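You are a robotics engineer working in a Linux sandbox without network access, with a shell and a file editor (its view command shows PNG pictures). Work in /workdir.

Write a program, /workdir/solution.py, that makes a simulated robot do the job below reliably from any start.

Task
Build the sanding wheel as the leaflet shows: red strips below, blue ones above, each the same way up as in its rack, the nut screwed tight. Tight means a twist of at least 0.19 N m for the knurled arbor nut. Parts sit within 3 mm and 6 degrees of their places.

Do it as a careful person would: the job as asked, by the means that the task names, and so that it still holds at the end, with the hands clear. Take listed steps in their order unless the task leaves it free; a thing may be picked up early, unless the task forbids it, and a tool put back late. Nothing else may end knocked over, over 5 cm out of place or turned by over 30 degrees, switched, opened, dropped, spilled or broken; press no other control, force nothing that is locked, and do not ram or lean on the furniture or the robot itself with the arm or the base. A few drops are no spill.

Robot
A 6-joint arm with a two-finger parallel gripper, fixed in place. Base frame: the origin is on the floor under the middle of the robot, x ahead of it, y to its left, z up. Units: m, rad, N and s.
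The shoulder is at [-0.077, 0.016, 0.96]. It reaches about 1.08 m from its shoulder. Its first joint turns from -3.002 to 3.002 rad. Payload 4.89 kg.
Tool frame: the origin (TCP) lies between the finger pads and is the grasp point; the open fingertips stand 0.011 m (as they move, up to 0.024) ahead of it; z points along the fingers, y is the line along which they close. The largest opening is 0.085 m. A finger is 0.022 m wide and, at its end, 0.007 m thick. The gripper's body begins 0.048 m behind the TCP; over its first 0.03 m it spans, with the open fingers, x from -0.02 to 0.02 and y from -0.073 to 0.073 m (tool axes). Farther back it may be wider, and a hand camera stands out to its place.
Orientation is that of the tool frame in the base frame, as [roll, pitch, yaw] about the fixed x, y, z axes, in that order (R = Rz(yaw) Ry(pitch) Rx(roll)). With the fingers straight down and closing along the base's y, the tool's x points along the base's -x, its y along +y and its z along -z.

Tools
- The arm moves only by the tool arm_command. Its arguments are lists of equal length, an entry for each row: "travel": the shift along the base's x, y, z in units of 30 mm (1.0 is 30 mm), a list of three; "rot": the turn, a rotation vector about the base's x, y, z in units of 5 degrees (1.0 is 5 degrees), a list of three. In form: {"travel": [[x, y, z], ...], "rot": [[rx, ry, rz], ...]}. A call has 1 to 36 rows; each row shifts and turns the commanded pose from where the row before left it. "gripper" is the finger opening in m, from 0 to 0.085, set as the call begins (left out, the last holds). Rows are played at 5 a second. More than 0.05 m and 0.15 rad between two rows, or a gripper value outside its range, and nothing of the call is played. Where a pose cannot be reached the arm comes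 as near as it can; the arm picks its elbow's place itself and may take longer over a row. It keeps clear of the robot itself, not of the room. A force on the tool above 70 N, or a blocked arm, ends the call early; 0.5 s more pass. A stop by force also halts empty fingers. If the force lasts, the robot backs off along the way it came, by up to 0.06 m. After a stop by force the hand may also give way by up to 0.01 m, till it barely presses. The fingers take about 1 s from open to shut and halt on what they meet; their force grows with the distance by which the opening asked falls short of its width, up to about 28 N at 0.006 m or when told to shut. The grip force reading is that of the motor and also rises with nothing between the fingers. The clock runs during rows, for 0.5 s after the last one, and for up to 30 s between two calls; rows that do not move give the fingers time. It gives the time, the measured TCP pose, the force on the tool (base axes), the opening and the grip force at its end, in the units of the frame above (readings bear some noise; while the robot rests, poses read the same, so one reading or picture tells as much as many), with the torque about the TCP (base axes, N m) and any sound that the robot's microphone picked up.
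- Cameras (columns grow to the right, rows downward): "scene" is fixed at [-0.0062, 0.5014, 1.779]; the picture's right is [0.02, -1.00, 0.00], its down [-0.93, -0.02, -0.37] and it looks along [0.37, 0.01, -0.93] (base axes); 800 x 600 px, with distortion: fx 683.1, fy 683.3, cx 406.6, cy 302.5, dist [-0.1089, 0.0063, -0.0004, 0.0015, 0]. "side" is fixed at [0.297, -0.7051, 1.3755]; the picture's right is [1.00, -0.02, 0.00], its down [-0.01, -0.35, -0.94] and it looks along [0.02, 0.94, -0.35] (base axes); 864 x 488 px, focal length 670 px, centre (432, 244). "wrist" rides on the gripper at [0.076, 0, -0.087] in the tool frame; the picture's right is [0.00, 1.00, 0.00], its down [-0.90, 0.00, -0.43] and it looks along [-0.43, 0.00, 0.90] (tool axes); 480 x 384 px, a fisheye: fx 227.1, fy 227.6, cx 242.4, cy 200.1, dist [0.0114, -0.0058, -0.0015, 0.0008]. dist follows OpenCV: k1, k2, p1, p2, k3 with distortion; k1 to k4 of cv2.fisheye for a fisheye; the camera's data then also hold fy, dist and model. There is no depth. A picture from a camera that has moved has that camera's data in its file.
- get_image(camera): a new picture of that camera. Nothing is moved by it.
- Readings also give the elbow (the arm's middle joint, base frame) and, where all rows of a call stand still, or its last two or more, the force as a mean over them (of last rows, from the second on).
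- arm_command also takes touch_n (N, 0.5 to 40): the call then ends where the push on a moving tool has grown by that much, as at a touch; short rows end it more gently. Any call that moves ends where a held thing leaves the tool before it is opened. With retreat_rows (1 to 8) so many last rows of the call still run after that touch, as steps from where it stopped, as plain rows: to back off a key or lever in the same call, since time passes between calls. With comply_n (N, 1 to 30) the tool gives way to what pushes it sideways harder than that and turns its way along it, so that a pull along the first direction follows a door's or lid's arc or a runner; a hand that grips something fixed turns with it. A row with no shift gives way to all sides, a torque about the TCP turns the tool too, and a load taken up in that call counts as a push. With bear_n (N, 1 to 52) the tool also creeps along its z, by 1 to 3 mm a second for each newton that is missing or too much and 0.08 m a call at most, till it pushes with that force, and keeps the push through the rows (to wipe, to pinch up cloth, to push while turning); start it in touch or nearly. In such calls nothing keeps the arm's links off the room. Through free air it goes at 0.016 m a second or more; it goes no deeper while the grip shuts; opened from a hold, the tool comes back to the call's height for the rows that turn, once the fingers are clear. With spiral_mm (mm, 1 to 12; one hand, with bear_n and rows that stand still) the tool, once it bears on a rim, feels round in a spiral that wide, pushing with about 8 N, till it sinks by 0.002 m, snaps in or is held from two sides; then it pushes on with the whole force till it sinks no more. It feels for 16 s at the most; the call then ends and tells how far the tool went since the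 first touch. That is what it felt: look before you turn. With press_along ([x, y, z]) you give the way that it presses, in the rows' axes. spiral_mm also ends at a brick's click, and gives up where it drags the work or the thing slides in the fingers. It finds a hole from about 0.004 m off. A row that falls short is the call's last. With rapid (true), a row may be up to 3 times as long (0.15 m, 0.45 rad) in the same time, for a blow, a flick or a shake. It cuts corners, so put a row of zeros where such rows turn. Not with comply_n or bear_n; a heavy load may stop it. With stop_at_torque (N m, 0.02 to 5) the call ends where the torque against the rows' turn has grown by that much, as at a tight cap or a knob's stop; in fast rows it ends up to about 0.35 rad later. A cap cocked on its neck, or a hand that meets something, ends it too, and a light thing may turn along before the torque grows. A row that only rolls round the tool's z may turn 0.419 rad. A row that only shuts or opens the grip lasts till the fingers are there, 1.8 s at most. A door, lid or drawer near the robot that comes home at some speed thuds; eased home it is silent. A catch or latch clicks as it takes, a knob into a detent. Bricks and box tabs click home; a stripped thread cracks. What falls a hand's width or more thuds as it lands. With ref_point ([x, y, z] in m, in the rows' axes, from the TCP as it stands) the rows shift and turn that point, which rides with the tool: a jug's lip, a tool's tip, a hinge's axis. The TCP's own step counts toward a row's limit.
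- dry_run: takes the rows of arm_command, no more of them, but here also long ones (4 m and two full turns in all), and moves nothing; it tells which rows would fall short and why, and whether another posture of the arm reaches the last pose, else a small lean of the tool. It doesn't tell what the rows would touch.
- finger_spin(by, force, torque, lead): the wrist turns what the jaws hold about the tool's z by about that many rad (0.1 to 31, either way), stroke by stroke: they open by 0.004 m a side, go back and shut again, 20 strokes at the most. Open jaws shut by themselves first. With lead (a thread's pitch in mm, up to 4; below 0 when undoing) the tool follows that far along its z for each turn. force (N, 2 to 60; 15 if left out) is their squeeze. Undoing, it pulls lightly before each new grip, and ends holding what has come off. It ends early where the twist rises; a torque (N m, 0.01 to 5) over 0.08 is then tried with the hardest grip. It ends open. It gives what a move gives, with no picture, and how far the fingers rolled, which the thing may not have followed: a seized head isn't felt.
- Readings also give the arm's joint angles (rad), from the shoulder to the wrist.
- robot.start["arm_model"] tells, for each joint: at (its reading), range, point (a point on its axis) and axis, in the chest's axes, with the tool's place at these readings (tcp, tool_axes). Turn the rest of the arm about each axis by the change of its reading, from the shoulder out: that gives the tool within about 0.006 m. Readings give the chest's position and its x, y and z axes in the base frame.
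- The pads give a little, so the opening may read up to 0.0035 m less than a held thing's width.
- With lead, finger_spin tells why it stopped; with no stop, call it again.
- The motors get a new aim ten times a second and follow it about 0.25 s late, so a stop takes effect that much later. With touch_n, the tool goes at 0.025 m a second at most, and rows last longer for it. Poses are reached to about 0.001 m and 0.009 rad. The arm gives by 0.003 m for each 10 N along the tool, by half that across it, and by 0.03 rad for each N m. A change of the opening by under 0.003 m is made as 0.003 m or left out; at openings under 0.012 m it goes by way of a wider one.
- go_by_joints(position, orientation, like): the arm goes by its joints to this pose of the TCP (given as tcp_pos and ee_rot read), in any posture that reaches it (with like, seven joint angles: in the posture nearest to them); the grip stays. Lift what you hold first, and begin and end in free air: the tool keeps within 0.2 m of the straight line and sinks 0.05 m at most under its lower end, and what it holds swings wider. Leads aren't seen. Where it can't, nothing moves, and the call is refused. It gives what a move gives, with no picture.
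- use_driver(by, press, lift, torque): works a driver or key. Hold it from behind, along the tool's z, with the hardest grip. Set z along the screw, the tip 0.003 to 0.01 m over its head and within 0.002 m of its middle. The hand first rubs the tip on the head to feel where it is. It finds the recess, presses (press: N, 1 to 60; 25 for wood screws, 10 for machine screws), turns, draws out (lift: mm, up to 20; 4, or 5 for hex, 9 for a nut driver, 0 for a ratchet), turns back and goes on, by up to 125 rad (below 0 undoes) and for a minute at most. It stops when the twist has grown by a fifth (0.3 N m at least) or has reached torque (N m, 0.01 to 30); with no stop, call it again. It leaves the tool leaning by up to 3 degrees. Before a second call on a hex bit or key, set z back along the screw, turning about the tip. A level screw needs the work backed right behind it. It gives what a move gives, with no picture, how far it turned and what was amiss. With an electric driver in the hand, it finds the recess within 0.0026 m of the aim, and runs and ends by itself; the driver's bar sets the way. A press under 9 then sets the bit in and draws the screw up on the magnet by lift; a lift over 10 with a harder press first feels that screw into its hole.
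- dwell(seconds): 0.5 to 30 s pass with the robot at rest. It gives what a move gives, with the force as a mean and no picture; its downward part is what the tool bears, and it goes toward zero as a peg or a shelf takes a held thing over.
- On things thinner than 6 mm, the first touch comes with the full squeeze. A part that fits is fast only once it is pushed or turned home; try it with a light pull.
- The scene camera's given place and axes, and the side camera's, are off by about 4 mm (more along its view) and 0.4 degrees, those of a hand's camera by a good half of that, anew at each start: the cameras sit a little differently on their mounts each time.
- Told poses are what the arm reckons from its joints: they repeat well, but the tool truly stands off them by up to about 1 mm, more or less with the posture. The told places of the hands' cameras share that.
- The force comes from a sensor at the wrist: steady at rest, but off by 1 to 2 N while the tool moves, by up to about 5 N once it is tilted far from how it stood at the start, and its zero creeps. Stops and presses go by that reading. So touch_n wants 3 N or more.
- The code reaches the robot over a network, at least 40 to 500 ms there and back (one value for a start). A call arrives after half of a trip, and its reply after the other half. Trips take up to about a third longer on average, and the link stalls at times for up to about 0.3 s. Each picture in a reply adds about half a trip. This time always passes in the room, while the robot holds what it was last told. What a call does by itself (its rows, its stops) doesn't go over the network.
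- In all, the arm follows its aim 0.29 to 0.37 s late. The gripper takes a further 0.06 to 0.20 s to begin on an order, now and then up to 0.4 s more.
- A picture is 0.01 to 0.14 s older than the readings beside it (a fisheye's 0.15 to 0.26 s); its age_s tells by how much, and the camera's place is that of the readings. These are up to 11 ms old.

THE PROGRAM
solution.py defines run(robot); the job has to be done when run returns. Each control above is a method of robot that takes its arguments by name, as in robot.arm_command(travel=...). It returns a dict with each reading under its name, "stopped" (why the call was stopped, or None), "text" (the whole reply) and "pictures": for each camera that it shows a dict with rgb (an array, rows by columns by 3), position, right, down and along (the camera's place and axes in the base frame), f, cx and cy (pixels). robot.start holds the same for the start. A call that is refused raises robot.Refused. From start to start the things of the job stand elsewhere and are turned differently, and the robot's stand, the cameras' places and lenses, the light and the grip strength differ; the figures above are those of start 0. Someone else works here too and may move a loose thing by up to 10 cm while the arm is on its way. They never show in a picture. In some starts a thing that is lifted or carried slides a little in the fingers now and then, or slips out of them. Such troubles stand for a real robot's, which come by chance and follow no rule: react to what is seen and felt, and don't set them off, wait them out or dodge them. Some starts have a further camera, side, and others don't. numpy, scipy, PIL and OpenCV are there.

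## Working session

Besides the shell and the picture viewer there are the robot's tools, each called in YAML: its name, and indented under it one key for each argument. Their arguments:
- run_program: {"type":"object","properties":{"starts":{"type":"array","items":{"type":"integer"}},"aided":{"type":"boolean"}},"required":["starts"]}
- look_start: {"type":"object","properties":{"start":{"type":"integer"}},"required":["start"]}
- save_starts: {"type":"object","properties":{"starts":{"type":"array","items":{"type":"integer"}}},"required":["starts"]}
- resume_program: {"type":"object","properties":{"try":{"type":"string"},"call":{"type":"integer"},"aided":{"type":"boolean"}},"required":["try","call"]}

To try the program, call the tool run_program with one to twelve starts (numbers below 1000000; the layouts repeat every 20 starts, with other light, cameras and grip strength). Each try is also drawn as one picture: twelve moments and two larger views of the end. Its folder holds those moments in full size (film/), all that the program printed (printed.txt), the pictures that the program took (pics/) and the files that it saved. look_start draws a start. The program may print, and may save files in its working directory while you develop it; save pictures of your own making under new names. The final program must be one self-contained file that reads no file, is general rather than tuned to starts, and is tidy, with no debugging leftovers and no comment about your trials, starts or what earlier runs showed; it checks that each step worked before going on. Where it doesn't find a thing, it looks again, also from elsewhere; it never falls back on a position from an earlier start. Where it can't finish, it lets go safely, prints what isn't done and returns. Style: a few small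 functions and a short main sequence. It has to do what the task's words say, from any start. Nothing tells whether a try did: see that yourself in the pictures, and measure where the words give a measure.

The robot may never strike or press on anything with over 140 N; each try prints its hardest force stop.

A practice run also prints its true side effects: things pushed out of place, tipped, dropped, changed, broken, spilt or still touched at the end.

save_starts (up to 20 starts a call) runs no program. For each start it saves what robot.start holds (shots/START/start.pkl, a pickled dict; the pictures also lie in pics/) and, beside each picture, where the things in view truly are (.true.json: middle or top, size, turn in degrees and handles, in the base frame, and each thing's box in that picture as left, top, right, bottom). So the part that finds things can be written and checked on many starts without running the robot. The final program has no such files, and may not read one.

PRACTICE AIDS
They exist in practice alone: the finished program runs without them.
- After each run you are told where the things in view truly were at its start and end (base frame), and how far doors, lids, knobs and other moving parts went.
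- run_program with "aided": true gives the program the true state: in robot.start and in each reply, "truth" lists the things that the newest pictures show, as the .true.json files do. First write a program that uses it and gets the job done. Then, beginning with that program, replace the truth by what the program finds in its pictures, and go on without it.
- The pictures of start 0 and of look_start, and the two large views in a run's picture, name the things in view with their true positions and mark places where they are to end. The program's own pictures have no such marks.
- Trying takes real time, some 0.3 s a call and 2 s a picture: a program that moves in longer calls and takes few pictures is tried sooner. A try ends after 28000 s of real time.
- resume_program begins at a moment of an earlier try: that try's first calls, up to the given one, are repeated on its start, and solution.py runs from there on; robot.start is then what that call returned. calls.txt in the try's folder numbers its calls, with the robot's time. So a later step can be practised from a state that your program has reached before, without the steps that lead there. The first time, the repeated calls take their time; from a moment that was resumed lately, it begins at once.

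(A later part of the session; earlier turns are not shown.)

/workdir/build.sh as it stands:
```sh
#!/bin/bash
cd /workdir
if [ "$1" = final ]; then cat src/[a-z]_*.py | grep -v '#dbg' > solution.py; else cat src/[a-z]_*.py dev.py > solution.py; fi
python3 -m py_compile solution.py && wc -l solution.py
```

```bash
cd /workdir; cat src/c_find.py src/d_room.py src/e_bench.py
```

```text
# ---------------------------------------------------------------- finding things on the table

class TopView:
    """A picture laid onto level planes, on a grid round the origin of a frame."""

    def __init__(self, picture, frame, half_x=0.45, half_y=0.3, step=2 * MM):
        self.picture, self.frame, self.step = picture, frame, step
        x, y = np.meshgrid(np.arange(-half_x, half_x, step), np.arange(-half_y, half_y, step))
        self.points = apply(frame, np.stack([x, y, 0 * x], -1))

    def at(self, layer, z):
        self.points[..., 2] = z
        return self.picture.sample(layer, self.picture.project(self.points))[..., 0]

    def correlate(self, view, samples, yaw=0.0):
        """Sums the view under samples (x, y, weight), laid at each cell in turn."""
        cells = np.round(apply(flat(0, 0, 0, yaw), samples * [1, 1, 0])[:, :2] / self.step).astype(int)
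        size = np.abs(cells).max()
        kernel = np.zeros((2 * size + 1,) * 2, np.float32)
        np.add.at(kernel, (cells[:, 1] + size, cells[:, 0] + size), samples[:, 2])
        return cv2.filter2D(view, -1, kernel, borderType=cv2.BORDER_REPLICATE)

    def peaks(self, scores, z, yaws, least, count):
        """The best (score, pose) in a stack of score maps, one map for each yaw."""
        score = scores.max(0)
        tops = np.argwhere((score == ndimage.maximum_filter(score, int(0.04 / self.step) | 1)) & (score > least))
        tops = sorted(map(tuple, tops), key=lambda cell: -score[cell])[:count]
        return [(score[i, j], flat(*self.points[i, j, :2], z, yaw_of(self.frame) + yaws[np.argmax(scores[:, i, j])]))
                for i, j in tops]

    def match(self, layer, parts, yaws, least, count=1, limits=(None, None)):
        """Looks for a pattern of (height, samples) parts; its poses are given at the first height."""
        views = [self.at(layer, z) for z, _ in parts]
        views = [np.clip(np.where(np.isnan(view), 0, view - np.nanmedian(view)), *limits) for view in views]
        scores = np.array([sum(self.correlate(view, samples, yaw) for view, (_, samples) in zip(views, parts))
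                           for yaw in yaws])
        return [T for _, T in self.peaks(scores, parts[0][0], yaws, least, count)]

    def circles(self, z, radius, count):
        """(score, pose) of the places round which the edges at this height best follow a circle."""
        gy, gx = np.nan_to_num(np.gradient(cv2.GaussianBlur(self.at("log", z), (0, 0), 0.6)))
        norm, t = gx * gx + gy * gy + 1.5 ** 2, np.linspace(0, 2 * np.pi, 96, endpoint=False)
        score = sum(self.correlate(field / norm, np.column_stack([radius * np.cos(t), radius * np.sin(t), wave / len(t)]))
                    for field, wave in ((gx * gx - gy * gy, np.cos(2 * t)), (2 * gx * gy, np.sin(2 * t))))
        return self.peaks(score[None], z, [0], 0.5, count)


def patch(x0, x1, y0, y1, weight):
    """Samples over a rectangle (mm) whose weights add up to weight."""
    x, y = np.meshgrid(np.linspace(x0, x1, int(x1 - x0) // 2 + 1), np.linspace(y0, y1, int(y1 - y0) // 2 + 1))
    return np.column_stack([x.ravel() * MM, y.ravel() * MM, np.full(x.size, weight / x.size)])


def find_arbor(picture, frame):
    """The arbor's pose with y away from the robot, or None."""
    top = patch(-30, 30, -30, 30, 1)
    top = top[np.hypot(top[:, 0], top[:, 1]) > 27 * MM]
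    top[:, 2] = 0.7 / len(top)
    lugs = [patch(40, 52, -10, 10, 0.15), patch(-52, -40, -10, 10, 0.15)]
    gaps = [patch(x, x + 10, y, y + 12, -0.125) for x in (-52, 42) for y in (-30, 18)]
    pattern = [(TABLE + 0.042, top), (TABLE + 0.007, np.vstack(lugs + gaps)), (COLLAR, patch(-14, 14, -14, 14, -0.5))]
    guesses = TopView(picture, frame).match("yellow", pattern, np.arange(-90, 90, 10) * DEG, least=5, count=3)
    guesses = [flat(*T[:2, 3], TABLE, yaw_of(T)) for T in guesses]
    arbor, seen = best_of([picture], arbor_outline, guesses, (4, 4, 0, 0, 0, 6))
    return arbor if seen > 0.6 else None


def find_rack(pictures, arbor, colour):
    """The poses of the six strips that stand in a row, from the picture that shows them most from above."""
    offsets, top = (np.arange(6) - 2.5) * RACK_PITCH, RACK_FLOOR + HEIGHT[colour]
    comb = np.vstack([patch(0, 18, y - 3, y + 3, 1 / 6) for y in offsets / MM]
                     + [patch(20, 34, y - 1, y + 3, -1 / 12) for y in offsets / MM]
                     + [patch(1, 17, y + 15, y + 23, -1 / 5) for y in offsets[:5] / MM])
    found = [(apart(rack, picture.camera), rack) for picture in pictures for rack in
             TopView(picture, arbor).match(colour, [(top, comb)], np.arange(44, 137, 1.5) * DEG, 12, limits=(0, 60))]
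    return [min(found, key=lambda entry: entry[0])[1] @ flat(0, y, 0) for y in offsets] if found else []


def leaflet_outline(eye):
    """The leaflet's frame lies in the middle of its foot, y toward its back."""
    x, (y, z) = LEAFLET_WIDTH / 2 / MM, unit(LEAFLET_SLOPE)[:2] * LEAFLET_LENGTH / MM
    return [("log", np.vstack([line((-x, 0, 2), (x, 0, 2), 40), line((-x, 0, 2), (-x, y, z), 30),
                               line((x, 0, 2), (x, y, z), 30)]))]


def find_leaflet(picture, arbor):
    x = LEAFLET_WIDTH / 2 / MM
    pattern = [(TABLE, np.vstack([patch(-x, x, 2, 10, 1), patch(-x, x, -10, -2, -1)]))]
    for rise in (10, 40, 70, 100):
        y = rise / np.tan(LEAFLET_SLOPE)
        sides = [patch(s * (x + d) - 4, s * (x + d) + 4, y - 4, y + 4, -np.sign(d) / 8) for s in (-1, 1) for d in (-6, 6)]
        pattern.append((TABLE + rise * MM, np.vstack(sides)))
    guesses = TopView(picture, arbor, step=3 * MM).match("log", pattern, np.arange(-24, 25, 2) * DEG, least=10,
                                                         limits=(-10, 40))
    leaflet, seen = best_of([picture], leaflet_outline, guesses, (8, 8, 0, 0, 0, 2), (4, 3, 2))
    return leaflet if seen > 0.4 else None


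def find_tray(picture, arbor):
    """The least and greatest x and y, in the arbor's frame, of each wide red thing."""
    view = TopView(picture, arbor, half_x=0.6, step=4 * MM)
    blobs, count = ndimage.label(ndimage.binary_opening(view.at("red", TABLE + 0.02) > 40, iterations=8))
    areas = [apply(inv(arbor), view.points[blobs == k + 1]) for k in range(count)]
    return [np.column_stack([area.min(0) - 0.012, area.max(0) + 0.012])[:2].ravel() for area in areas]


def on_circles(picture, layer, T, radii):
    points = np.stack([apply(T, arc(radius / MM, 0, 36)[:, :3]) for radius in radii])
    return np.nan_to_num(picture.sample(layer, picture.project(points)))


def find_rings(picture, frame, half_x, half_y):
    """Discs, hubs and nuts that lie on the table, as (score, thing)."""
    view, found = TopView(picture, frame, half_x, half_y), []
    for kind, radius in RADIUS.items():
        for roundness, T in view.circles(TABLE + HEIGHT[kind], radius, 8):
            shade = (np.median(on_circles(picture, "log", T, [0.5 * radius, 0.85 * radius]))
                     - np.median(on_circles(picture, "log", T, [radius + 0.012])))
            if (shade > -12) == (kind == "disc"):
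                T, seen, _ = fit([picture], silhouette(kind), T, (4, 4, 0, 0, 0, 0), (5, 3, 1.5))
                found.append((roundness + seen, Thing(kind, T)))
    return [(score, thing) for score, thing in found if score > 1]


def find_on_arbor(pictures, place):
    """The pose of a ring that is on the arbor, at its place or higher up, or None."""
    heights = np.arange(0, STUD_TOP + HEIGHT[place.kind] - place.pose[2, 3], 0.006)
    guesses = [raised(place.pose, z) @ flat(0, 0, 0, yaw * DEG) for z in heights
               for yaw in range(0, 60 if place.kind == "hub" else 1, 20)]
    T, seen = best_of(pictures, OUTLINE[place.kind], guesses, (1, 1, 4, 0, 0, 8 * (place.kind == "hub")))
    note("on arbor", place.kind, seen, inv(place.pose) @ T)  #dbg
    return T if seen > 0.55 and T[2, 3] > place.pose[2, 3] - 0.004 else None


def refit(view, thing):
    """The exact pose of a thing that lies about where it is thought to, or None."""
    kind, T = thing.kind, thing.pose
    if not thing.upright:
        T, seen, _ = match([view], kind, [T], (2, 2, 0, 0, 0, 2))
    elif kind in RADIUS:
        T = match([view], kind, [T], (4, 4, 0, 0, 0, 0))[0]
        guesses = [G @ flat(0, 0, 0, yaw * DEG) for G in (thing.pose, T) for yaw in range(0, 60 if kind == "hub" else 1, 15)]
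        T, seen = best_of(view[:1], OUTLINE[kind], guesses, (5, 5, 0, 0, 0, 8 * (kind == "hub")), (7, 4, 2.5, 1.5))
    else:
        T, seen, _ = match([view], kind, [T], (5, 5, 0, 0, 0, 0))
        T = fit(view[:1], OUTLINE[kind], T, (2, 2, 0, 0, 0, 1), (3, 2, 1.5))[0]
    note("refit", kind, seen, inv(thing.pose) @ T)  #dbg
    return T if seen > (0.5 if kind in RADIUS and thing.upright else 0.35) else None


# ---------------------------------------------------------------- room for the hand
# A solid is a list of planes that close it in from the sides and from above.

def block(T, x0, x1, y0, y1, top):
    return np.array([[-1, 0, 0, x0], [1, 0, 0, -x1], [0, -1, 0, y0], [0, 1, 0, -y1], [0, 0, 1, T[2, 3] - top]]) @ inv(T)


def post(T, radius, top):
    sides = [np.r_[unit(a), -unit(a) @ T[:3, 3] - radius] for a in np.arange(16) * np.pi / 8]
    return np.vstack(sides + [[0, 0, 1, -top]])


@functools.cache
def hand_points(width):
    """Points on the hand, in the tool frame; each row of the table is a level z, an x range and a y range."""
    tip, half = fingertip(width) / MM, width / 2 / MM
    widest = 61 + 0.3 * half
    shapes = [[(tip, -11, 11, half, half + 7), (tip - 5, -11, 11, half, half + 7),
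               (tip - 7, -11, 11, half, half + 14), (tip - 26, -11, 11, half, half + 16),
               (tip - 38, -14, 14, half, half + 31), (-66, -16, 16, 0, widest), (-92, -16, 16, 0, widest)],
              [(tip - 38, -20, 20, half, half + 12), (-48, -20, 20, 0, 28), (-84, -20, 20, 0, 42)],
              [(-81, -62, 99, 0, 17), (-120, -62, 99, 0, 17)]]
    points = [tuple(point) for z in range(-84, -180, -12) for point in arc(38.5, z, 24)[:, :3] / MM]
    for shape in map(np.array, shapes):
        for z in np.union1d(shape[:, 0], np.arange(shape[-1, 0], shape[0, 0], 8)):
            x0, x1, y0, y1 = (np.interp(-z, -shape[:, 0], column) for column in shape.T[1:])
            points += [(x, side * y, z) for x in np.linspace(x0, x1, int(x1 - x0) // 16 + 2)
                       for y in (y0, y1) for side in (-1, 1)]
    return np.unique(points, axis=0) * MM


def gap(points, solids):
    return np.min([(points @ solid[:, :3].T + solid[:, 3]).max(1) for solid in solids], axis=0)


def clearance(T, hand, solids):
    """The least gap between the solids and the hand or the wrist at the tool pose T."""
    wrist, axis = T[:3, 3] - 0.242 * T[:3, 2], unit(base_and_roll(T)[0] + np.pi / 2)
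    link = np.cross(axis, T[:3, 2])
    link /= np.linalg.norm(link)
    joints = wrist + np.array([-0.02 * link, 0.05 * T[:3, 2], 0.1 * link, 0.1 * link - 0.127 * axis])
    return min(gap(apply(T, hand), solids).min(), gap(joints, solids).min() - 0.06)


def solid_of(thing):
    sides = np.array([unit(yaw_of(thing.pose) + k * np.pi / 8) for k in range(16)] + [(0, 0, 1)])
    return np.column_stack([sides, -(points_of(thing) @ sides.T).max(0)])


def span(kind, T):
    """The width between the fingers of a thing with the pose T in the tool frame."""
    return 2 * RADIUS[kind] if kind in RADIUS else np.abs(T[1, :3]) @ size_of(kind)


def hand_round(kind, T):
    """The points of the hand when it is open round such a thing."""
    return hand_points(round(span(kind, T) + SLACK, 3))


def rating(T, hand, solids):
    """How good a tool pose is; above zero, the hand is clear and the last joint within its range."""
    roll = abs(base_and_roll(T)[1])
    return min(clearance(T, hand, solids) - 0.002, 0.012) * (1 - 0.1 * roll) if roll < 171 * DEG else -1


def grasp_pose(thing, heading, tilt):
    """A strip is taken upright with the camera over its head; a ring from any side, with the hand tilted."""
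    if thing.kind not in RADIUS:
        return thing.pose @ downward((0.0235, 0, 0.007), np.pi)
    depth = {"disc": 0.0068, "hub": 0.016, "nut": 0.0155}[thing.kind]
    tips = thing.pose[:3, 3] - (0, 0, depth - (PAD_PLACE[tilt] + 0.011) * np.sin(tilt * DEG))
    return downward(tips, heading, tilt * DEG) @ pose((-PAD_PLACE[tilt], 0, -fingertip(2 * RADIUS[thing.kind])))


def grasps(thing, solids, tilts):
    """The clear tool poses for taking an upright thing, the best first."""
    ways = itertools.product(np.arange(0, 360, 4) * DEG, tilts) if thing.kind in RADIUS else [(0, 0)]
    poses = [grasp_pose(thing, *way) for way in ways]
    hand = hand_round(thing.kind, inv(poses[0]) @ thing.pose)
    solids = [solid for solid in solids if gap(thing.pose[None, :3, 3], [solid])[0] < 0.35]
    ratings = [rating(T, hand, solids) for T in poses]
    return [poses[k] for k in np.argsort(ratings)[::-1] if ratings[k] > 0]


def above(level, T, kind, held):
    """Whether the hand at T, shut on the thing or open round it, keeps above a level and points down enough."""
    hand = np.vstack([hand_round(kind, held), hand_points(round(span(kind, held), 3))])
    return T[2, 2] < -0.45 and apply(T, hand)[:, 2].min() > level


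def ways_down(kind, held):
    """How a thing held so can be put on the table without the hand touching it."""
    return [rest for rest in rests(kind) if above(0.0006, rest @ inv(held), kind, held)]


def rough_grasps(thing, solids):
    """The clear tool poses for taking a fallen thing; first those that let it be put down most nearly upright."""
    kind, found = thing.kind, []
    cells = np.array(list(itertools.product(*[np.linspace(-0.5, 0.5, 9)] * 3))) * (kind not in RADIUS, kind not in RADIUS, 1)
    core = apply(middle_of(kind), np.unique(cells, axis=0) * size_of(kind))
    axes = [unit(k * np.pi / 6) for k in range(12)] if kind in RADIUS else np.vstack([np.eye(3), -np.eye(3)])
    for axis in [axis for axis in np.array(axes) @ thing.pose[:3, :3].T if abs(axis[2]) < 0.6]:
        frame = downward(thing.middle, np.arctan2(axis[1], axis[0]) + np.pi / 2) @ pose(turn=(-np.arcsin(axis[2]), 0, 0))
        tip = fingertip(span(kind, inv(frame) @ thing.pose))
        for tilt, x, z in itertools.product(range(-45, 61, 15), (0, -7, 7), np.arange(-7, 13, 1.5)):
            T = frame @ pose((x * MM, 0, -z * MM), (0, tilt * DEG, 0)) @ pose((0, 0, 0.005 - tip))
            held = inv(T) @ thing.pose
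            points = apply(held, core)
            bite = np.minimum(0.011 - np.abs(points[:, 0]), tip - points[:, 2]).max()
            for rest in ways_down(kind, held)[:1] if bite > 0.003 and above(TABLE + 0.001, T, kind, held) else []:
                room, lean = rating(T, hand_round(kind, held), solids) + 0.002, max(T[2, 2], (rest @ inv(held))[2, 2])
                up = abs(rest[2, 2]) if kind in RADIUS else rest[2, 2]
                found += [(up + min(room, 0.005) + min(bite, 0.006) - 0.004 * lean - 1e-4 * abs(x), T)] * int(room > 0)
    return [T for _, T in sorted(found, key=lambda entry: -entry[0])]


def routes(start, end, hand, solids, detour):
    """Ways that go up or down, across as low as is clear, and to the end; some turn the hand at the detour's place."""
    solids = solids + [np.array([[0, 0, 1, -TABLE]])]
    least = min(0.012, *(clearance(at_height(T, 1.3), hand, solids) - 0.002 for T in (start, end)))
    for turn_at, lowest in itertools.product(([], [end], [start]), (max, min)):
        stops = [start] + [pose(detour - T[:3, 3]) @ T for T in turn_at] + [end]
        for z in np.arange(lowest(start[2, 3], end[2, 3]), 1.16, 0.012):
            level = [at_height(T, z) for T in stops]
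            across = [T for A, B in zip(level, level[1:]) for T in sweep(A, B)]
            if all(clearance(T, hand, solids) > least for T in across):
                yield sweep(start, level[0]), across + sweep(level[-1], end)
                break


# ---------------------------------------------------------------- the work place

def wheel_places(arbor, racks):
    """Where the parts go, in the leaflet's order; the slots farthest from a rack are filled first."""
    places, z = [], COLLAR - TABLE
    for kind in ("disc", "hub", "red", "disc", "hub", "blue", "disc", "nut"):
        if kind in RADIUS:
            z += HEIGHT[kind]
            places.append(Thing(kind, arbor @ flat(0, 0, z)))
        else:
            slots = [arbor @ flat(0, 0, z - HEIGHT["hub"] + HEIGHT[kind], k * np.pi / 3) @ flat(SLOT, 0, 0) for k in range(6)]
            places += [Thing(kind, T) for T in sorted(slots, key=lambda T: -apart(T, racks[kind][2]))]
    return places


class Bench:
    """What is known of the work place: what stands fast, what lies loose and what is on the wheel."""

    def __init__(self, arbor):
        self.arbor, self.places, self.built, self.loose = arbor, [], 0, []
        self.pictures, self.table, self.beyond = [], None, []
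        self.fixed = [block(arbor, -0.032, 0.032, -0.032, 0.032, TABLE + 0.042),
                      block(arbor, -0.054, 0.054, -0.012, 0.012, TABLE + 0.012),
                      post(arbor, 0.023, COLLAR), post(arbor, 0.0093, HEX_TOP + 0.004), post(arbor, 0.006, STUD_TOP)]

    def solids(self, without=None, built=None):
        things = self.places[:self.built if built is None else built] + self.loose
        return self.fixed + self.beyond + [solid_of(thing) for thing in things if thing is not without]

    def missing(self, kind):
        return sum(place.kind == kind for place in self.places[self.built:]) - sum(t.kind == kind for t in self.loose)

    def read_layout(self):
        """Takes the racks, the leaflet and the tray from the pictures; tells whether they were found."""
        racks = {colour: find_rack(self.pictures, self.arbor, colour) for colour in STRIP_LENGTH}
        leaflet = next((T for T in (find_leaflet(p, self.arbor) for p in self.pictures) if T is not None), None)
        if leaflet is None or not all(racks.values()):
            return False
        self.places = wheel_places(self.arbor, racks)
        for colour, strips in racks.items():
            self.loose += [Thing(colour, T) for T in strips]
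            middle = strips[2] @ flat(STRIP_LENGTH[colour] / 2, RACK_PITCH / 2, 0)
            self.fixed.append(block(middle, -0.036, 0.036, -0.116, 0.116, TABLE + 0.015))
        half, top = LEAFLET_WIDTH / 2 + 0.003, TABLE + LEAFLET_LENGTH * np.sin(LEAFLET_SLOPE)
        face = np.array([0, -np.sin(LEAFLET_SLOPE), np.cos(LEAFLET_SLOPE), -0.003]) @ inv(leaflet)
        back = (inv(self.arbor) @ leaflet)[1, 3] + 0.2
        self.beyond = [np.vstack([block(leaflet, -half, half, -0.003, 1, top), face]), block(self.arbor, -2, 2, back, 1, 2)]
        self.beyond += [block(self.arbor, *area, TABLE + 0.03) for area in find_tray(self.pictures[0], self.arbor)]
        self.beyond += [block(self.arbor, x, x + 1, -0.2, 1, top) for x in (-1 - KIT_REACH, KIT_REACH)]
        self.table = self.table_colour(self.pictures[0])
        return True

    def table_colour(self, picture):
        return np.median(on_circles(picture, "rgb", self.arbor @ flat(0, -0.1, 0), [0.04, 0.06, 0.08]), axis=(0, 1))

    def in_sight(self, eye, point):
        solids = self.fixed + self.beyond + [solid_of(place) for place in self.places[:self.built]]
        return gap(np.linspace(point, eye, 100), solids).min() > 0

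    def read_wheel(self):
        """Sees whether a missing part that was next has come to sit on the wheel by itself."""
        for place in [place for place in self.places[self.built:][:1] if self.missing(place.kind)]:
            T = find_on_arbor(self.pictures, place) if place.kind in RADIUS else self.find_in_slot(self.pictures, place)
            if T is not None and T[2, 3] < place.pose[2, 3] + SEATED[place.kind]:
                self.built += 1
            elif T is not None:
                self.loose.append(Thing(place.kind, T))

    def find_in_slot(self, pictures, place):
        """The pose of a strip that is in the slot of this place, right down or part way, or None."""
        views = [(picture, evidence(picture, place.kind, self.table)) for picture in pictures]
        guesses = [raised(place.pose, z * MM) for z in range(0, 33, 4)]
        T, seen, _ = match(views, place.kind, guesses, (1, 1, 2, 0, 0, 2), outside=RADIUS["hub"] - SLOT)
        note("in slot", seen, inv(place.pose) @ T)  #dbg
        return T if seen > 0.3 else None

    def read_rings(self):
        """Lists anew the discs, hubs and the nut that lie flat, each from the picture that shows it best."""
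        self.loose, found = [thing for thing in self.loose if thing.kind not in RADIUS and thing.upright], []
        for picture in self.pictures:
            x = np.clip(apply(inv(self.arbor), picture.camera[:3, 3])[0], -0.2, 0.2)
            found += [(score, thing) for score, thing in find_rings(picture, self.arbor @ flat(x, 0, 0), 0.2, 0.3)
                      if self.in_sight(picture.camera[:3, 3], at_height(thing.pose, TABLE + 0.005)[:3, 3])]
        for score, thing in sorted(found, key=lambda entry: -entry[0]):
            if self.missing(thing.kind) and all(apart(thing.pose, ring.pose) > RADIUS[thing.kind] + RADIUS[ring.kind] - 0.008
                                                for ring in self.loose if ring.kind in RADIUS):
                self.loose.append(thing)
                note("ring", thing.kind, score, inv(self.arbor) @ thing.pose)  #dbg

    def view(self, picture, kind):
        """A picture with its evidence for a part of this kind, the known things being left out of account."""
        maps = evidence(picture, kind, self.table)
        for thing in self.places[:self.built] + self.loose:
            pixels, mask = picture.project(points_of(thing)), np.zeros(maps.shape[:2], np.uint8)
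            if pixels.max() > 0:
                cv2.fillConvexPoly(mask, cv2.convexHull(np.int32(pixels[pixels[:, 0] > -999].round())), 1)
                mask = ndimage.binary_dilation(mask, iterations=2)
                maps[mask] = np.maximum(maps[mask], 0) * (thing.kind != kind and {thing.kind, kind} != {"hub", "nut"})
        return picture, maps

    def clues(self, kind):
        """Points, on or near something that bears, where the pictures agree on what looks like such a part."""
        grid = np.mgrid[-KIT_REACH:KIT_REACH:0.006, -0.22:0.25:0.006, 0.005:0.2:0.01].reshape(3, -1).T
        points = apply(self.arbor, grid)
        points, votes = points[(grid[:, 2] < 0.03) | (gap(points, self.solids()) < 0.025)], 0
        for picture, maps in (self.view(picture, kind) for picture in self.pictures):
            eye = picture.camera[:3, 3]
            behind = eye + (points - eye) * (TABLE - eye[2]) / (points[:, 2:] - eye[2])
            blobs = ndimage.gaussian_filter(np.maximum(maps[..., 1], 0), 3 if kind in STRIP_LENGTH else RADIUS[kind] / 0.004)
            votes += ndimage.map_coordinates(blobs, picture.project(points).T[::-1], order=1) * (gap(behind, self.beyond) > 0)
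        for _ in range(4):
            best = np.argmax(votes)
            note("clue", kind, votes[best], apply(inv(self.arbor), points[best]) / MM)  #dbg
            if votes[best] > 0.3:
                yield points[best]
            votes = votes * (np.linalg.norm(points - points[best], axis=1) > 0.045)

    def is_bare(self, T):
        """Whether the table round T looked bare, and of one colour with the rest, in the nearest picture."""
        picture = min(self.pictures, key=lambda picture: apart(picture.camera, T))
        ratios = on_circles(picture, "rgb", T, np.arange(0.005, 0.052, 0.005)) / self.table_colour(picture)
        ratios = ndimage.uniform_filter(ratios, (2, 3, 1))
        return np.abs(ratios - 1).max() < 0.3 and np.ptp(ratios, axis=2).max() < 0.12

    def spare_spots(self, near):
        """Free spots on the table, away from the wheel; the roomiest and nearest first."""
        solids, found = self.solids(built=len(self.places)), []
        for x, y in itertools.product(np.arange(-0.3, 0.31, 0.02), np.arange(-0.17, 0.07, 0.02)):
            T = self.arbor @ flat(x, y, 0, np.pi / 2)
            room = gap(T[None, :3, 3], solids)[0]
            if room > 0.04 and np.hypot(x, y) > 0.14 and np.hypot(*T[:2, 3]) > 0.43:
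                found.append((min(room, 0.065) - 0.05 * apart(T, near), T))
        return (T for _, T in sorted(found, key=lambda entry: -entry[0]) if self.is_bare(T))
```

```bash
cd /workdir; cat src/f_moves.py dev.py; cat lib.py mkexp.py nt.sh
```

```text
# ---------------------------------------------------------------- looking round

def travel(arm, bench, target, **options):
    """Goes to the target on a clear way; tells whether there was one."""
    hand = hand_points(round(max(arm.width, options.get("gripper", 0)), 3))
    if arm.held:
        hand = np.vstack([hand, points_of(arm.held)])
    for first, rest in routes(arm.tool, target, hand, bench.solids(), (bench.arbor @ flat(0, -0.05, 0))[:3, 3]):
        if arm.reaches(first + rest):
            if not (arm.play(rows_along(first), rest=0) and arm.play(rows_along(rest), **options)):
                raise Trouble("the arm was stopped on its way")
            return True
    note("no way", inv(bench.arbor) @ target)  #dbg
    return False


def overview(frame, x=0.0, y=0.05, z=0.36):
    return frame @ downward((x, y, z), -np.pi / 2)


def locate_arbor(arm):
    """Finds the arbor with the scene camera, or else with the wrist camera from several places."""
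    scene = Picture(arm.robot.start["pictures"]["scene"])
    eye, sight = scene.camera[:3, 3], scene.camera[:3, 2]
    aim = eye + sight * (TABLE - eye[2]) / sight[2]
    frame = flat(*aim, np.arctan2(aim[1], aim[0]) - np.pi / 2)
    guess = find_arbor(scene, frame)
    frame = frame if guess is None else guess
    for x, y in ((0, 0.05), (0.15, 0), (-0.15, 0)):
        arm.play(rows_along(sweep(arm.tool, overview(frame, x, y))), gripper=0.085)
        arbor = find_arbor(arm.look(), frame)
        if arbor is not None:
            return arbor
    raise Trouble("the arbor was not found")


def measure_arbor(arm, arbor):
    """Views from all round give both the arbor's exact place and how the wrist camera sits on its mount."""
    pictures = []
    for heading, height in ((-90, 0.29), (30, 0.205), (-30, 0.205), (-90, 0.205), (-150, 0.205), (-210, 0.205)):
        if not arm.play(rows_along(sweep(arm.tool, arbor @ downward((0, 0, height), heading * DEG)))):
            raise Trouble("the arm could not go round the arbor")
        pictures.append(arm.look())
    arm.rise(0.1)
    arbor, seen, arm.correction = fit(pictures, arbor_outline, arbor, (5, 5, 0, 0, 0, 3), (8, 5, 3, 2, 1.5, 1.5),
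                                      (2, 2, 4, 0.3, 0.3, 0.3))
    note("arbor", seen, arbor, arm.correction)  #dbg
    if seen < 0.6:
        raise Trouble("the arbor could not be measured")
    return arbor


def look_from(arm, bench, spots):
    return [arm.look() for spot in spots if travel(arm, bench, overview(bench.arbor, *spot), gripper=0.085)]


def examine(arm, bench, kind, point):
    """Looks at a point from near by and from several sides; lists the part if it lies there."""
    (x, y, z), spots = apply(inv(bench.arbor), point), []
    for dx, dy in ((-0.075, 0.05), (0, -0.02), (0.075, 0.05), (0, 0.1)):
        spots += [spot for spot in ((x + dx, y + dy, z + rise) for rise in (0.09, 0.13, 0.17, 0.21))
                  if rating(overview(bench.arbor, *spot), hand_points(0.085), bench.solids()) > 0.009][:1]
    pictures = look_from(arm, bench, spots)
    pictures = [p for p in pictures if bench.in_sight(p.camera[:3, 3], point + (0, 0, 0.015))] or pictures
    thing = pictures and how_it_lies([bench.view(picture, kind) for picture in pictures], kind, point)
    bench.loose += [thing] if thing else []
    return bool(thing)


def survey(arm, bench):
    """Looks the bench over from three places; for what is missing then, from four more and from near by."""
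    bench.pictures = []
    for spots in (((0, 0.05), (-0.2, 0.05), (0.2, 0.05)), ((0.27, 0.12), (0.08, 0.14), (-0.1, 0.14), (-0.3, 0.12))):
        bench.pictures += look_from(arm, bench, spots)
        if bench.pictures and (bench.places or bench.read_layout()):
            bench.read_rings()
            bench.read_wheel()
            if not any(map(bench.missing, HEIGHT)):
                return
    if not (bench.places and bench.pictures):
        raise Trouble("the racks or the leaflet were not found")
    for kind in filter(bench.missing, HEIGHT):
        for point in bench.clues(kind):
            if examine(arm, bench, kind, point) and not bench.missing(kind):
                break


# ---------------------------------------------------------------- taking and putting down

def take(arm, bench, thing, ways):
    """Grips a loose thing in one of the given ways; tells whether it could be reached."""
    kind = thing.kind
    for grasp in ways[:48:3]:
        if travel(arm, bench, raised(grasp, 0.04), gripper=span(kind, inv(grasp) @ thing.pose) + SLACK):
            break
    else:
        return False
    note("take", kind, inv(bench.arbor) @ thing.pose, inv(bench.arbor) @ grasp, rating(grasp, hand_round(kind, inv(grasp) @ thing.pose), bench.solids(thing)))  #dbg
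    picture = arm.look()
    bench.loose.remove(thing)
    found = refit(bench.view(picture, kind), thing)
    if found is None:
        raise Trouble(f"the {kind} part is not where it was")
    grasp = (pose(found[:3, 3] - thing.pose[:3, 3]) if kind in RADIUS else found @ inv(thing.pose)) @ grasp
    arm.go(raised(grasp, 0.04))
    if not arm.go(grasp, step=0.005, touch_n=8):
        raise Trouble(f"the fingers met something beside the {kind} part")
    arm.grip(0)
    arm.held = Thing(kind, inv(grasp) @ found)
    if abs(arm.width - span(kind, arm.held.pose) + 0.001) > 0.004:
        let_go(arm)
        raise Trouble(f"the fingers did not shut on the {kind} part")
    return True


def see_grip(arm, picture, sliding):
    """Sees how the thing lies between the fingers: across them, or how far down it has slid since."""
    kind, T = arm.held.kind, picture.tool @ arm.held.pose
    spread = ((0.2, 0.2, 3) if sliding else (1.5, 1.5, 0.3)) + (0, 0, 4 * (kind == "hub"))
    T, seen = best_of([picture], OUTLINE[kind], [raised(T, -z * MM) for z in range(0, 13 if sliding else 1, 4)], spread)
    if kind not in RADIUS:
        T, seen, _ = fit([picture], strip_outline(kind, "linear"), T, spread, (1.5, 1.5))
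    note("held", kind, seen, inv(arm.held.pose) @ inv(picture.tool) @ T)  #dbg
    if seen > 0.4:
        arm.held.pose = inv(picture.tool) @ T


def by_room(arm, place, count, solids):
    """The place in each of count turns, with the room that the hand has there; the roomiest first."""
    middle, hand = (place @ middle_of(arm.held.kind))[:3, 3], hand_round(arm.held.kind, arm.held.pose)
    turned = [flat(*middle, 2 * np.pi * k / count) @ pose(-middle) @ place for k in range(count)]
    return sorted(((rating(T @ inv(arm.held.pose), hand, solids), T) for T in turned), key=lambda entry: -entry[0])


def lower(arm, target, force, step=0.005):
    """Lowers the held thing toward its target till it bears; tells how far above the target it ends."""
    arm.rise(target[2, 3] - arm.carried[2, 3] - 0.003, step=step, touch_n=force)
    note("lower", arm.held.kind, inv(target) @ arm.carried)  #dbg
    return arm.carried[2, 3] - target[2, 3]


def let_go(arm, rise=0.03):
    arm.held = None
    arm.grip(min(arm.width + SLACK, 0.085))
    arm.rise(rise, step=0.015)


def put_aside(arm, bench):
    """Puts the held thing on a free spot of the table, as nearly upright as the hand allows."""
    kind, solids = arm.held.kind, bench.solids(built=len(bench.places))
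    for rest in ways_down(kind, arm.held.pose) or rests(kind)[:1]:
        for spot in itertools.islice(bench.spare_spots(arm.tool), 20):
            places = [Thing(kind, T) for room, T in by_room(arm, spot @ rest, 24, solids)[:9:2] if room > 0]
            for place in places:
                takeable = not place.upright or grasps(place, solids, [TILT[kind]])
                if takeable and travel(arm, bench, raised(place.pose, 0.02) @ inv(arm.held.pose)):
                    note("put", kind, inv(bench.arbor) @ place.pose)  #dbg
                    lower(arm, place.pose, 5, step=0.004)
                    let_go(arm)
                    bench.loose.append(place)
                    return
    raise Trouble("there is no free spot on the table")


def move_aside(arm, bench, thing):
    """Moves a thing to a free spot; tells whether it could be reached."""
    solids = bench.solids(thing)
    if not take(arm, bench, thing, thing.upright and grasps(thing, solids, PAD_PLACE) or rough_grasps(thing, solids)):
        return False
    arm.rise(0.02, step=0.01)
    put_aside(arm, bench)
    return True


def fetch(arm, bench, kind):
    """Takes the part of this kind that is nearest to the arbor, having moved what has fallen or would be shut in."""
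    for _ in range(10):
        things = sorted(bench.loose, key=lambda thing: (not thing.upright, apart(thing.pose, bench.arbor)))
        wanted = next((thing for thing in things if thing.kind == kind), None)
        if wanted is None:
            raise Trouble(f"no {kind} part was found")
        wheel = bench.fixed + bench.beyond + [solid_of(place) for place in bench.places[:bench.built + 1]]
        shut_in = [thing for thing in things if thing is not wanted and apart(thing.pose, bench.arbor) < 0.16
                   and thing.upright and not grasps(thing, wheel, [0, TILT[thing.kind]])]
        if any(move_aside(arm, bench, thing) for thing in [t for t in things if not t.upright] + shut_in):
            continue
        if wanted.upright and take(arm, bench, wanted, grasps(wanted, bench.solids(wanted), [TILT[kind]])):
            see_grip(arm, arm.look(), sliding=False)
            arm.rise(0.02, step=0.01)
            return
        if not any(move_aside(arm, bench, thing) for thing in sorted(things, key=lambda t: apart(t.pose, wanted.pose))[:3]):
            break
    raise Trouble(f"the {kind} part cannot be reached")


# ---------------------------------------------------------------- building

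def slide_on(arm, bench, place):
    """Puts a disc, a hub or the nut onto the arbor, feeling round for the way down if it bears too soon."""
    kind, hover = place.kind, STUD_TOP + 0.004 + HEIGHT[place.kind] - place.pose[2, 3]
    for _, target in by_room(arm, place.pose, 6 if kind == "hub" else 24, bench.solids())[:4]:
        if travel(arm, bench, raised(target, hover + 0.008) @ inv(arm.held.pose)):
            break
    else:
        raise Trouble(f"there is no way to the {kind} part's place")
    see_grip(arm, arm.look(), sliding=True)
    arm.go(raised(target, hover) @ inv(arm.held.pose))
    if lower(arm, target, 8, step=0.003 if kind == "nut" else 0.005) > SEATED[kind]:
        arm.play([], bear_n=8, spiral_mm=2, press_along=[0, 0, -1])
        note("spiral", inv(target) @ arm.carried)  #dbg
    if arm.carried[2, 3] > hover + target[2, 3] - 0.012:
        raise Trouble(f"the {kind} part did not go over the stud")
    let_go(arm)
    T = find_on_arbor([arm.look()], place)
    if T is None or T[2, 3] > place.pose[2, 3] + SEATED[kind]:
        raise Trouble(f"the {kind} part did not go down")


def see_hub(picture, hub):
    T, seen, _ = fit([picture], hub_outline, hub.pose, (1, 1, 0, 0, 0, 4))
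    note("hub", seen, inv(hub.pose) @ T)  #dbg
    return T if seen > 0.35 else hub.pose


def enter_slot(arm, bench, hub, place):
    """Lowers the strip into its slot, feeling round if it lands on the rim; tells whether it went in."""
    hover = HEIGHT["hub"] + 0.003
    if not travel(arm, bench, place.pose @ flat(0.045, 0, hover + 0.005) @ inv(arm.held.pose)):
        raise Trouble("there is no way to the slot")
    picture = arm.look()
    see_grip(arm, picture, sliding=True)
    target = see_hub(picture, hub) @ inv(hub.pose) @ place.pose
    arm.go(raised(target, hover) @ inv(arm.held.pose))
    note("aim", inv(target) @ arm.carried)  #dbg
    if not arm.rise(-0.008, step=0.0015, touch_n=6) or lower(arm, target, 8) > SEATED[place.kind]:
        arm.play([], bear_n=7, spiral_mm=2.5)
        note("spiral", inv(target) @ arm.carried)  #dbg
    x, y, z = (inv(target) @ arm.carried)[:3, 3]
    entered = z < hover - 0.008 and np.hypot(x, y) < 0.005
    arm.rise(0.001 if entered else hover + 0.002 - z, step=0.005)
    return entered


def insert(arm, bench, place):
    """Puts a strip into its slot and turns the hub by it to the middle of its play."""
    hub = next(thing for thing in bench.places[bench.built::-1] if thing.kind == "hub")
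    if not any(enter_slot(arm, bench, hub, place) for _ in range(3)):
        raise Trouble(f"a {place.kind} strip did not go into its slot")
    down = arm.carried[2, 3] < place.pose[2, 3] + 0.001 + SEATED[place.kind]
    for _ in range(3):
        angle = yaw_of(inv(hub.pose) @ see_hub(arm.look(), hub))
        if abs(angle) < 1.8 * DEG:
            break
        arm.go(hub.pose @ flat(0, 0, 0, -0.8 * angle) @ inv(hub.pose) @ arm.tool)
    let_go(arm, 0.04)
    arm.move(np.r_[0.045 * place.pose[:3, 0], 0, 0, 0])
    if bench.find_in_slot([arm.look()], place) is None or not down:
        raise Trouble(f"a {place.kind} strip is not down in its slot")


def build(arm, bench):
    """Fits the parts in their order; after a mishap it puts down what it holds and looks the bench over again."""
    mishaps, in_doubt = collections.Counter(), True
    while in_doubt or bench.built < len(bench.places):
        try:
            if in_doubt:
                free_hand(arm, bench)
                survey(arm, bench)
                in_doubt = False
                continue
            place = bench.places[bench.built]
            note("STEP", bench.built, place.kind)  #dbg
            fetch(arm, bench, place.kind)
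            (slide_on if place.kind in RADIUS else insert)(arm, bench, place)
            bench.built += 1
        except (Trouble, arm.robot.Refused) as trouble:
            note("TROUBLE", str(trouble))  #dbg
            mishaps[bench.built], in_doubt = mishaps[bench.built] + 1, True
            if mishaps[bench.built] > 7:
                raise


def tighten(arm, bench):
    """Spins the nut down till the twist rises; it then has to sit on the top disc."""
    place, tight = bench.places[-1], False
    ways = grasps(place, bench.solids(place), [0])
    if not any(travel(arm, bench, raised(T, 0.035), gripper=2 * RADIUS["nut"] + SLACK) for T in ways[:12:3]):
        raise Trouble("there is no way to the nut")
    for _ in range(8):
        nut = find_on_arbor([arm.look()], place)
        if nut is None:
            raise Trouble("the nut is not on the stud")
        if tight:
            break
        arm.go(grasp_pose(Thing("nut", at_height(place.pose, max(nut[2, 3], place.pose[2, 3]))), yaw_of(arm.tool), 0),
               step=0.005, touch_n=8)
        arm.reply = arm.robot.finger_spin(by=31, lead=PITCH, torque=TIGHT)
        note("spin", arm.reply["stopped"], arm.reply["fingers rolled"], inv(place.pose) @ arm.tool)  #dbg
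        tight = "torque asked for" in str(arm.reply["stopped"])
        let_go(arm, 0.02)
    if not tight or nut[2, 3] > place.pose[2, 3] + 0.003:
        raise Trouble("the nut is not screwed tight")


def free_hand(arm, bench):
    """Lifts the hand clear and puts what it holds on a free spot."""
    arm.rise(0.04 * (arm.tool[2, 3] < STUD_TOP + 0.05), step=0.01)
    if arm.held:
        put_aside(arm, bench)


def run(robot):
    arm = Arm(robot)
    bench = Bench(measure_arbor(arm, locate_arbor(arm)))
    try:
        build(arm, bench)
        tighten(arm, bench)
        note("DONE")  #dbg
    except Trouble as trouble:
        note("FAILED", str(trouble))  #dbg
        free_hand(arm, bench)
    look_from(arm, bench, [(0, 0)])


# ---- dev
import pickle, os, builtins
_F=open('notes.txt','w'); _N=[0,0.0]; _P=open('log.pkl','wb')
def _fmt(v):
    if isinstance(v,np.ndarray) and v.shape==(4,4):
        return '[%.1f %.1f %.1f | %.1f %.1f %.1f]'%(*(v[:3,3]/MM),*Rotation.from_matrix(v[:3,:3]).as_euler('xyz',degrees=True))
    if isinstance(v,np.ndarray): return str(np.round(v,2).tolist())
    if isinstance(v,(float,np.floating)): return '%.3f'%v
    return str(v)
def note(*a):
    s='%5.0f p%d '%(_N[1],_N[0])+' '.join(map(_fmt,a)); _F.write(s+'\n'); _F.flush()
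    if a[0].isupper() and a[0]!='STEP': builtins.print(s)
def print(*a): note('say',*a)
def keep(arm,picture,reply):
    _N[0]+=1; pickle.dump((_N[0],{k:v for k,v in picture.data.items() if k!='rgb'},cv2.imencode('.png',picture.data['rgb'])[1],picture.camera,picture.tool,arm.held and (arm.held.kind,arm.held.pose),reply.get('truth')),_P); _P.flush()
def trace(arm):
    r=arm.reply; _N[1]=r['t']
    extra=[k[:40]+':'+str(r[k])[:100] for k in r if k not in KNOWN and not k.startswith('stopped')]
    if r['stopped'] or extra: note('  reply',(r['stopped'] or '')[:90],extra,'F',r['ft_force'],'w',r['width'])
KNOWN={'stopped', 'text', 't', 'tcp_pos', 'ee_rot', 'ft_force', 'mean force', 'moment', 'width', 'finger_force', 'joint angles', 'elbow', "joints allow a turn about the tool's z of", 'chest position', 'chest axes', 'truth', 'pictures'}
import glob,pickle
exec(''.join(open(f).read() for f in sorted(glob.glob('/workdir/src/[a-z]_*.py'))))
def _fmt(v):
    if isinstance(v,np.ndarray) and v.shape==(4,4):
        return '[%.1f %.1f %.1f | %.1f %.1f %.1f]'%(*(v[:3,3]/MM),*Rotation.from_matrix(v[:3,:3]).as_euler('xyz',degrees=True))
    if isinstance(v,np.ndarray): return str(np.round(v,2).tolist())
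    if isinstance(v,(float,np.floating)): return '%.3f'%v
    return str(v)
def note(*a): print(*map(_fmt,a))
def load(run):
    f=open(f'/workdir/runs/{run}/log.pkl','rb'); out={}
    while True:
        try: n,d,png,cam,tool,held,tr=pickle.load(f)
        except EOFError: return out
        d['rgb']=cv2.imdecode(png,1); p=Picture(d); p.camera=cam; p.tool=tool; p.held=held; p.truth=tr; out[n]=p
import time
def arbor_of(run):
    l=[l for l in open(f'/workdir/runs/{run}/notes.txt') if l.split()[2]=='arbor'][0].replace('[',' ').replace(']',' ').replace('|',' ').split()
    return flat(float(l[4])*MM,float(l[5])*MM,TABLE,float(l[9])*DEG)
def bench_of(run,L):
    b=Bench(arbor_of(run)); b.pictures=[L[8],L[9],L[10]]; b.read_layout(); return b
# usage: mkexp.py RUN n body.py  -> solution.py with arm state from picture n of RUN
import sys
exec(open('/workdir/lib.py').read())
L=load(sys.argv[1]); p=L[int(sys.argv[2])]; C=camera_pose(p.data)
lit=lambda T:'np.array(%s)'%np.round(T,8).tolist()
line_=[l for l in open(f'runs/{sys.argv[1]}/notes.txt') if ' arbor ' in l][0].replace('[',' ').replace(']',' ').replace('|',' ').split()
x,y,yaw=float(line_[4]),float(line_[5]),float(line_[9])
head=f'''
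def resumed(robot):
    arm=Arm.__new__(Arm); arm.robot,arm.reply=robot,robot.start
    arm.mount={lit(inv(p.tool)@C)}; arm.correction={lit(inv(C)@p.camera)}
    arm.held={'None' if not p.held else 'Thing(%r,%s)'%(p.held[0],lit(p.held[1]))}
    return arm, flat({x}*MM,{y}*MM,TABLE,{yaw}*DEG)
'''
src=''.join(open(f).read() for f in sorted(glob.glob('/workdir/src/[a-z]_*.py')))
open('solution.py','w').write(src+open('dev.py').read()+head+open(sys.argv[3]).read())
#!/bin/bash
# nt.sh RUN from_t to_t
awk -v a=$2 -v b=$3 '$1+0>=a && $1+0<=b' runs/$1/notes.txt | sed 's/stopped in row \([0-9]*\): the force on the tool changed.*\[\]/touch \1/; s/ | 0.0 0.0 / |/; s/^ *//' | grep -v " ring " | cut -c1-${4:-130}
```

```bash
cd /workdir; ./build.sh
```

```text
1285 solution.py
```

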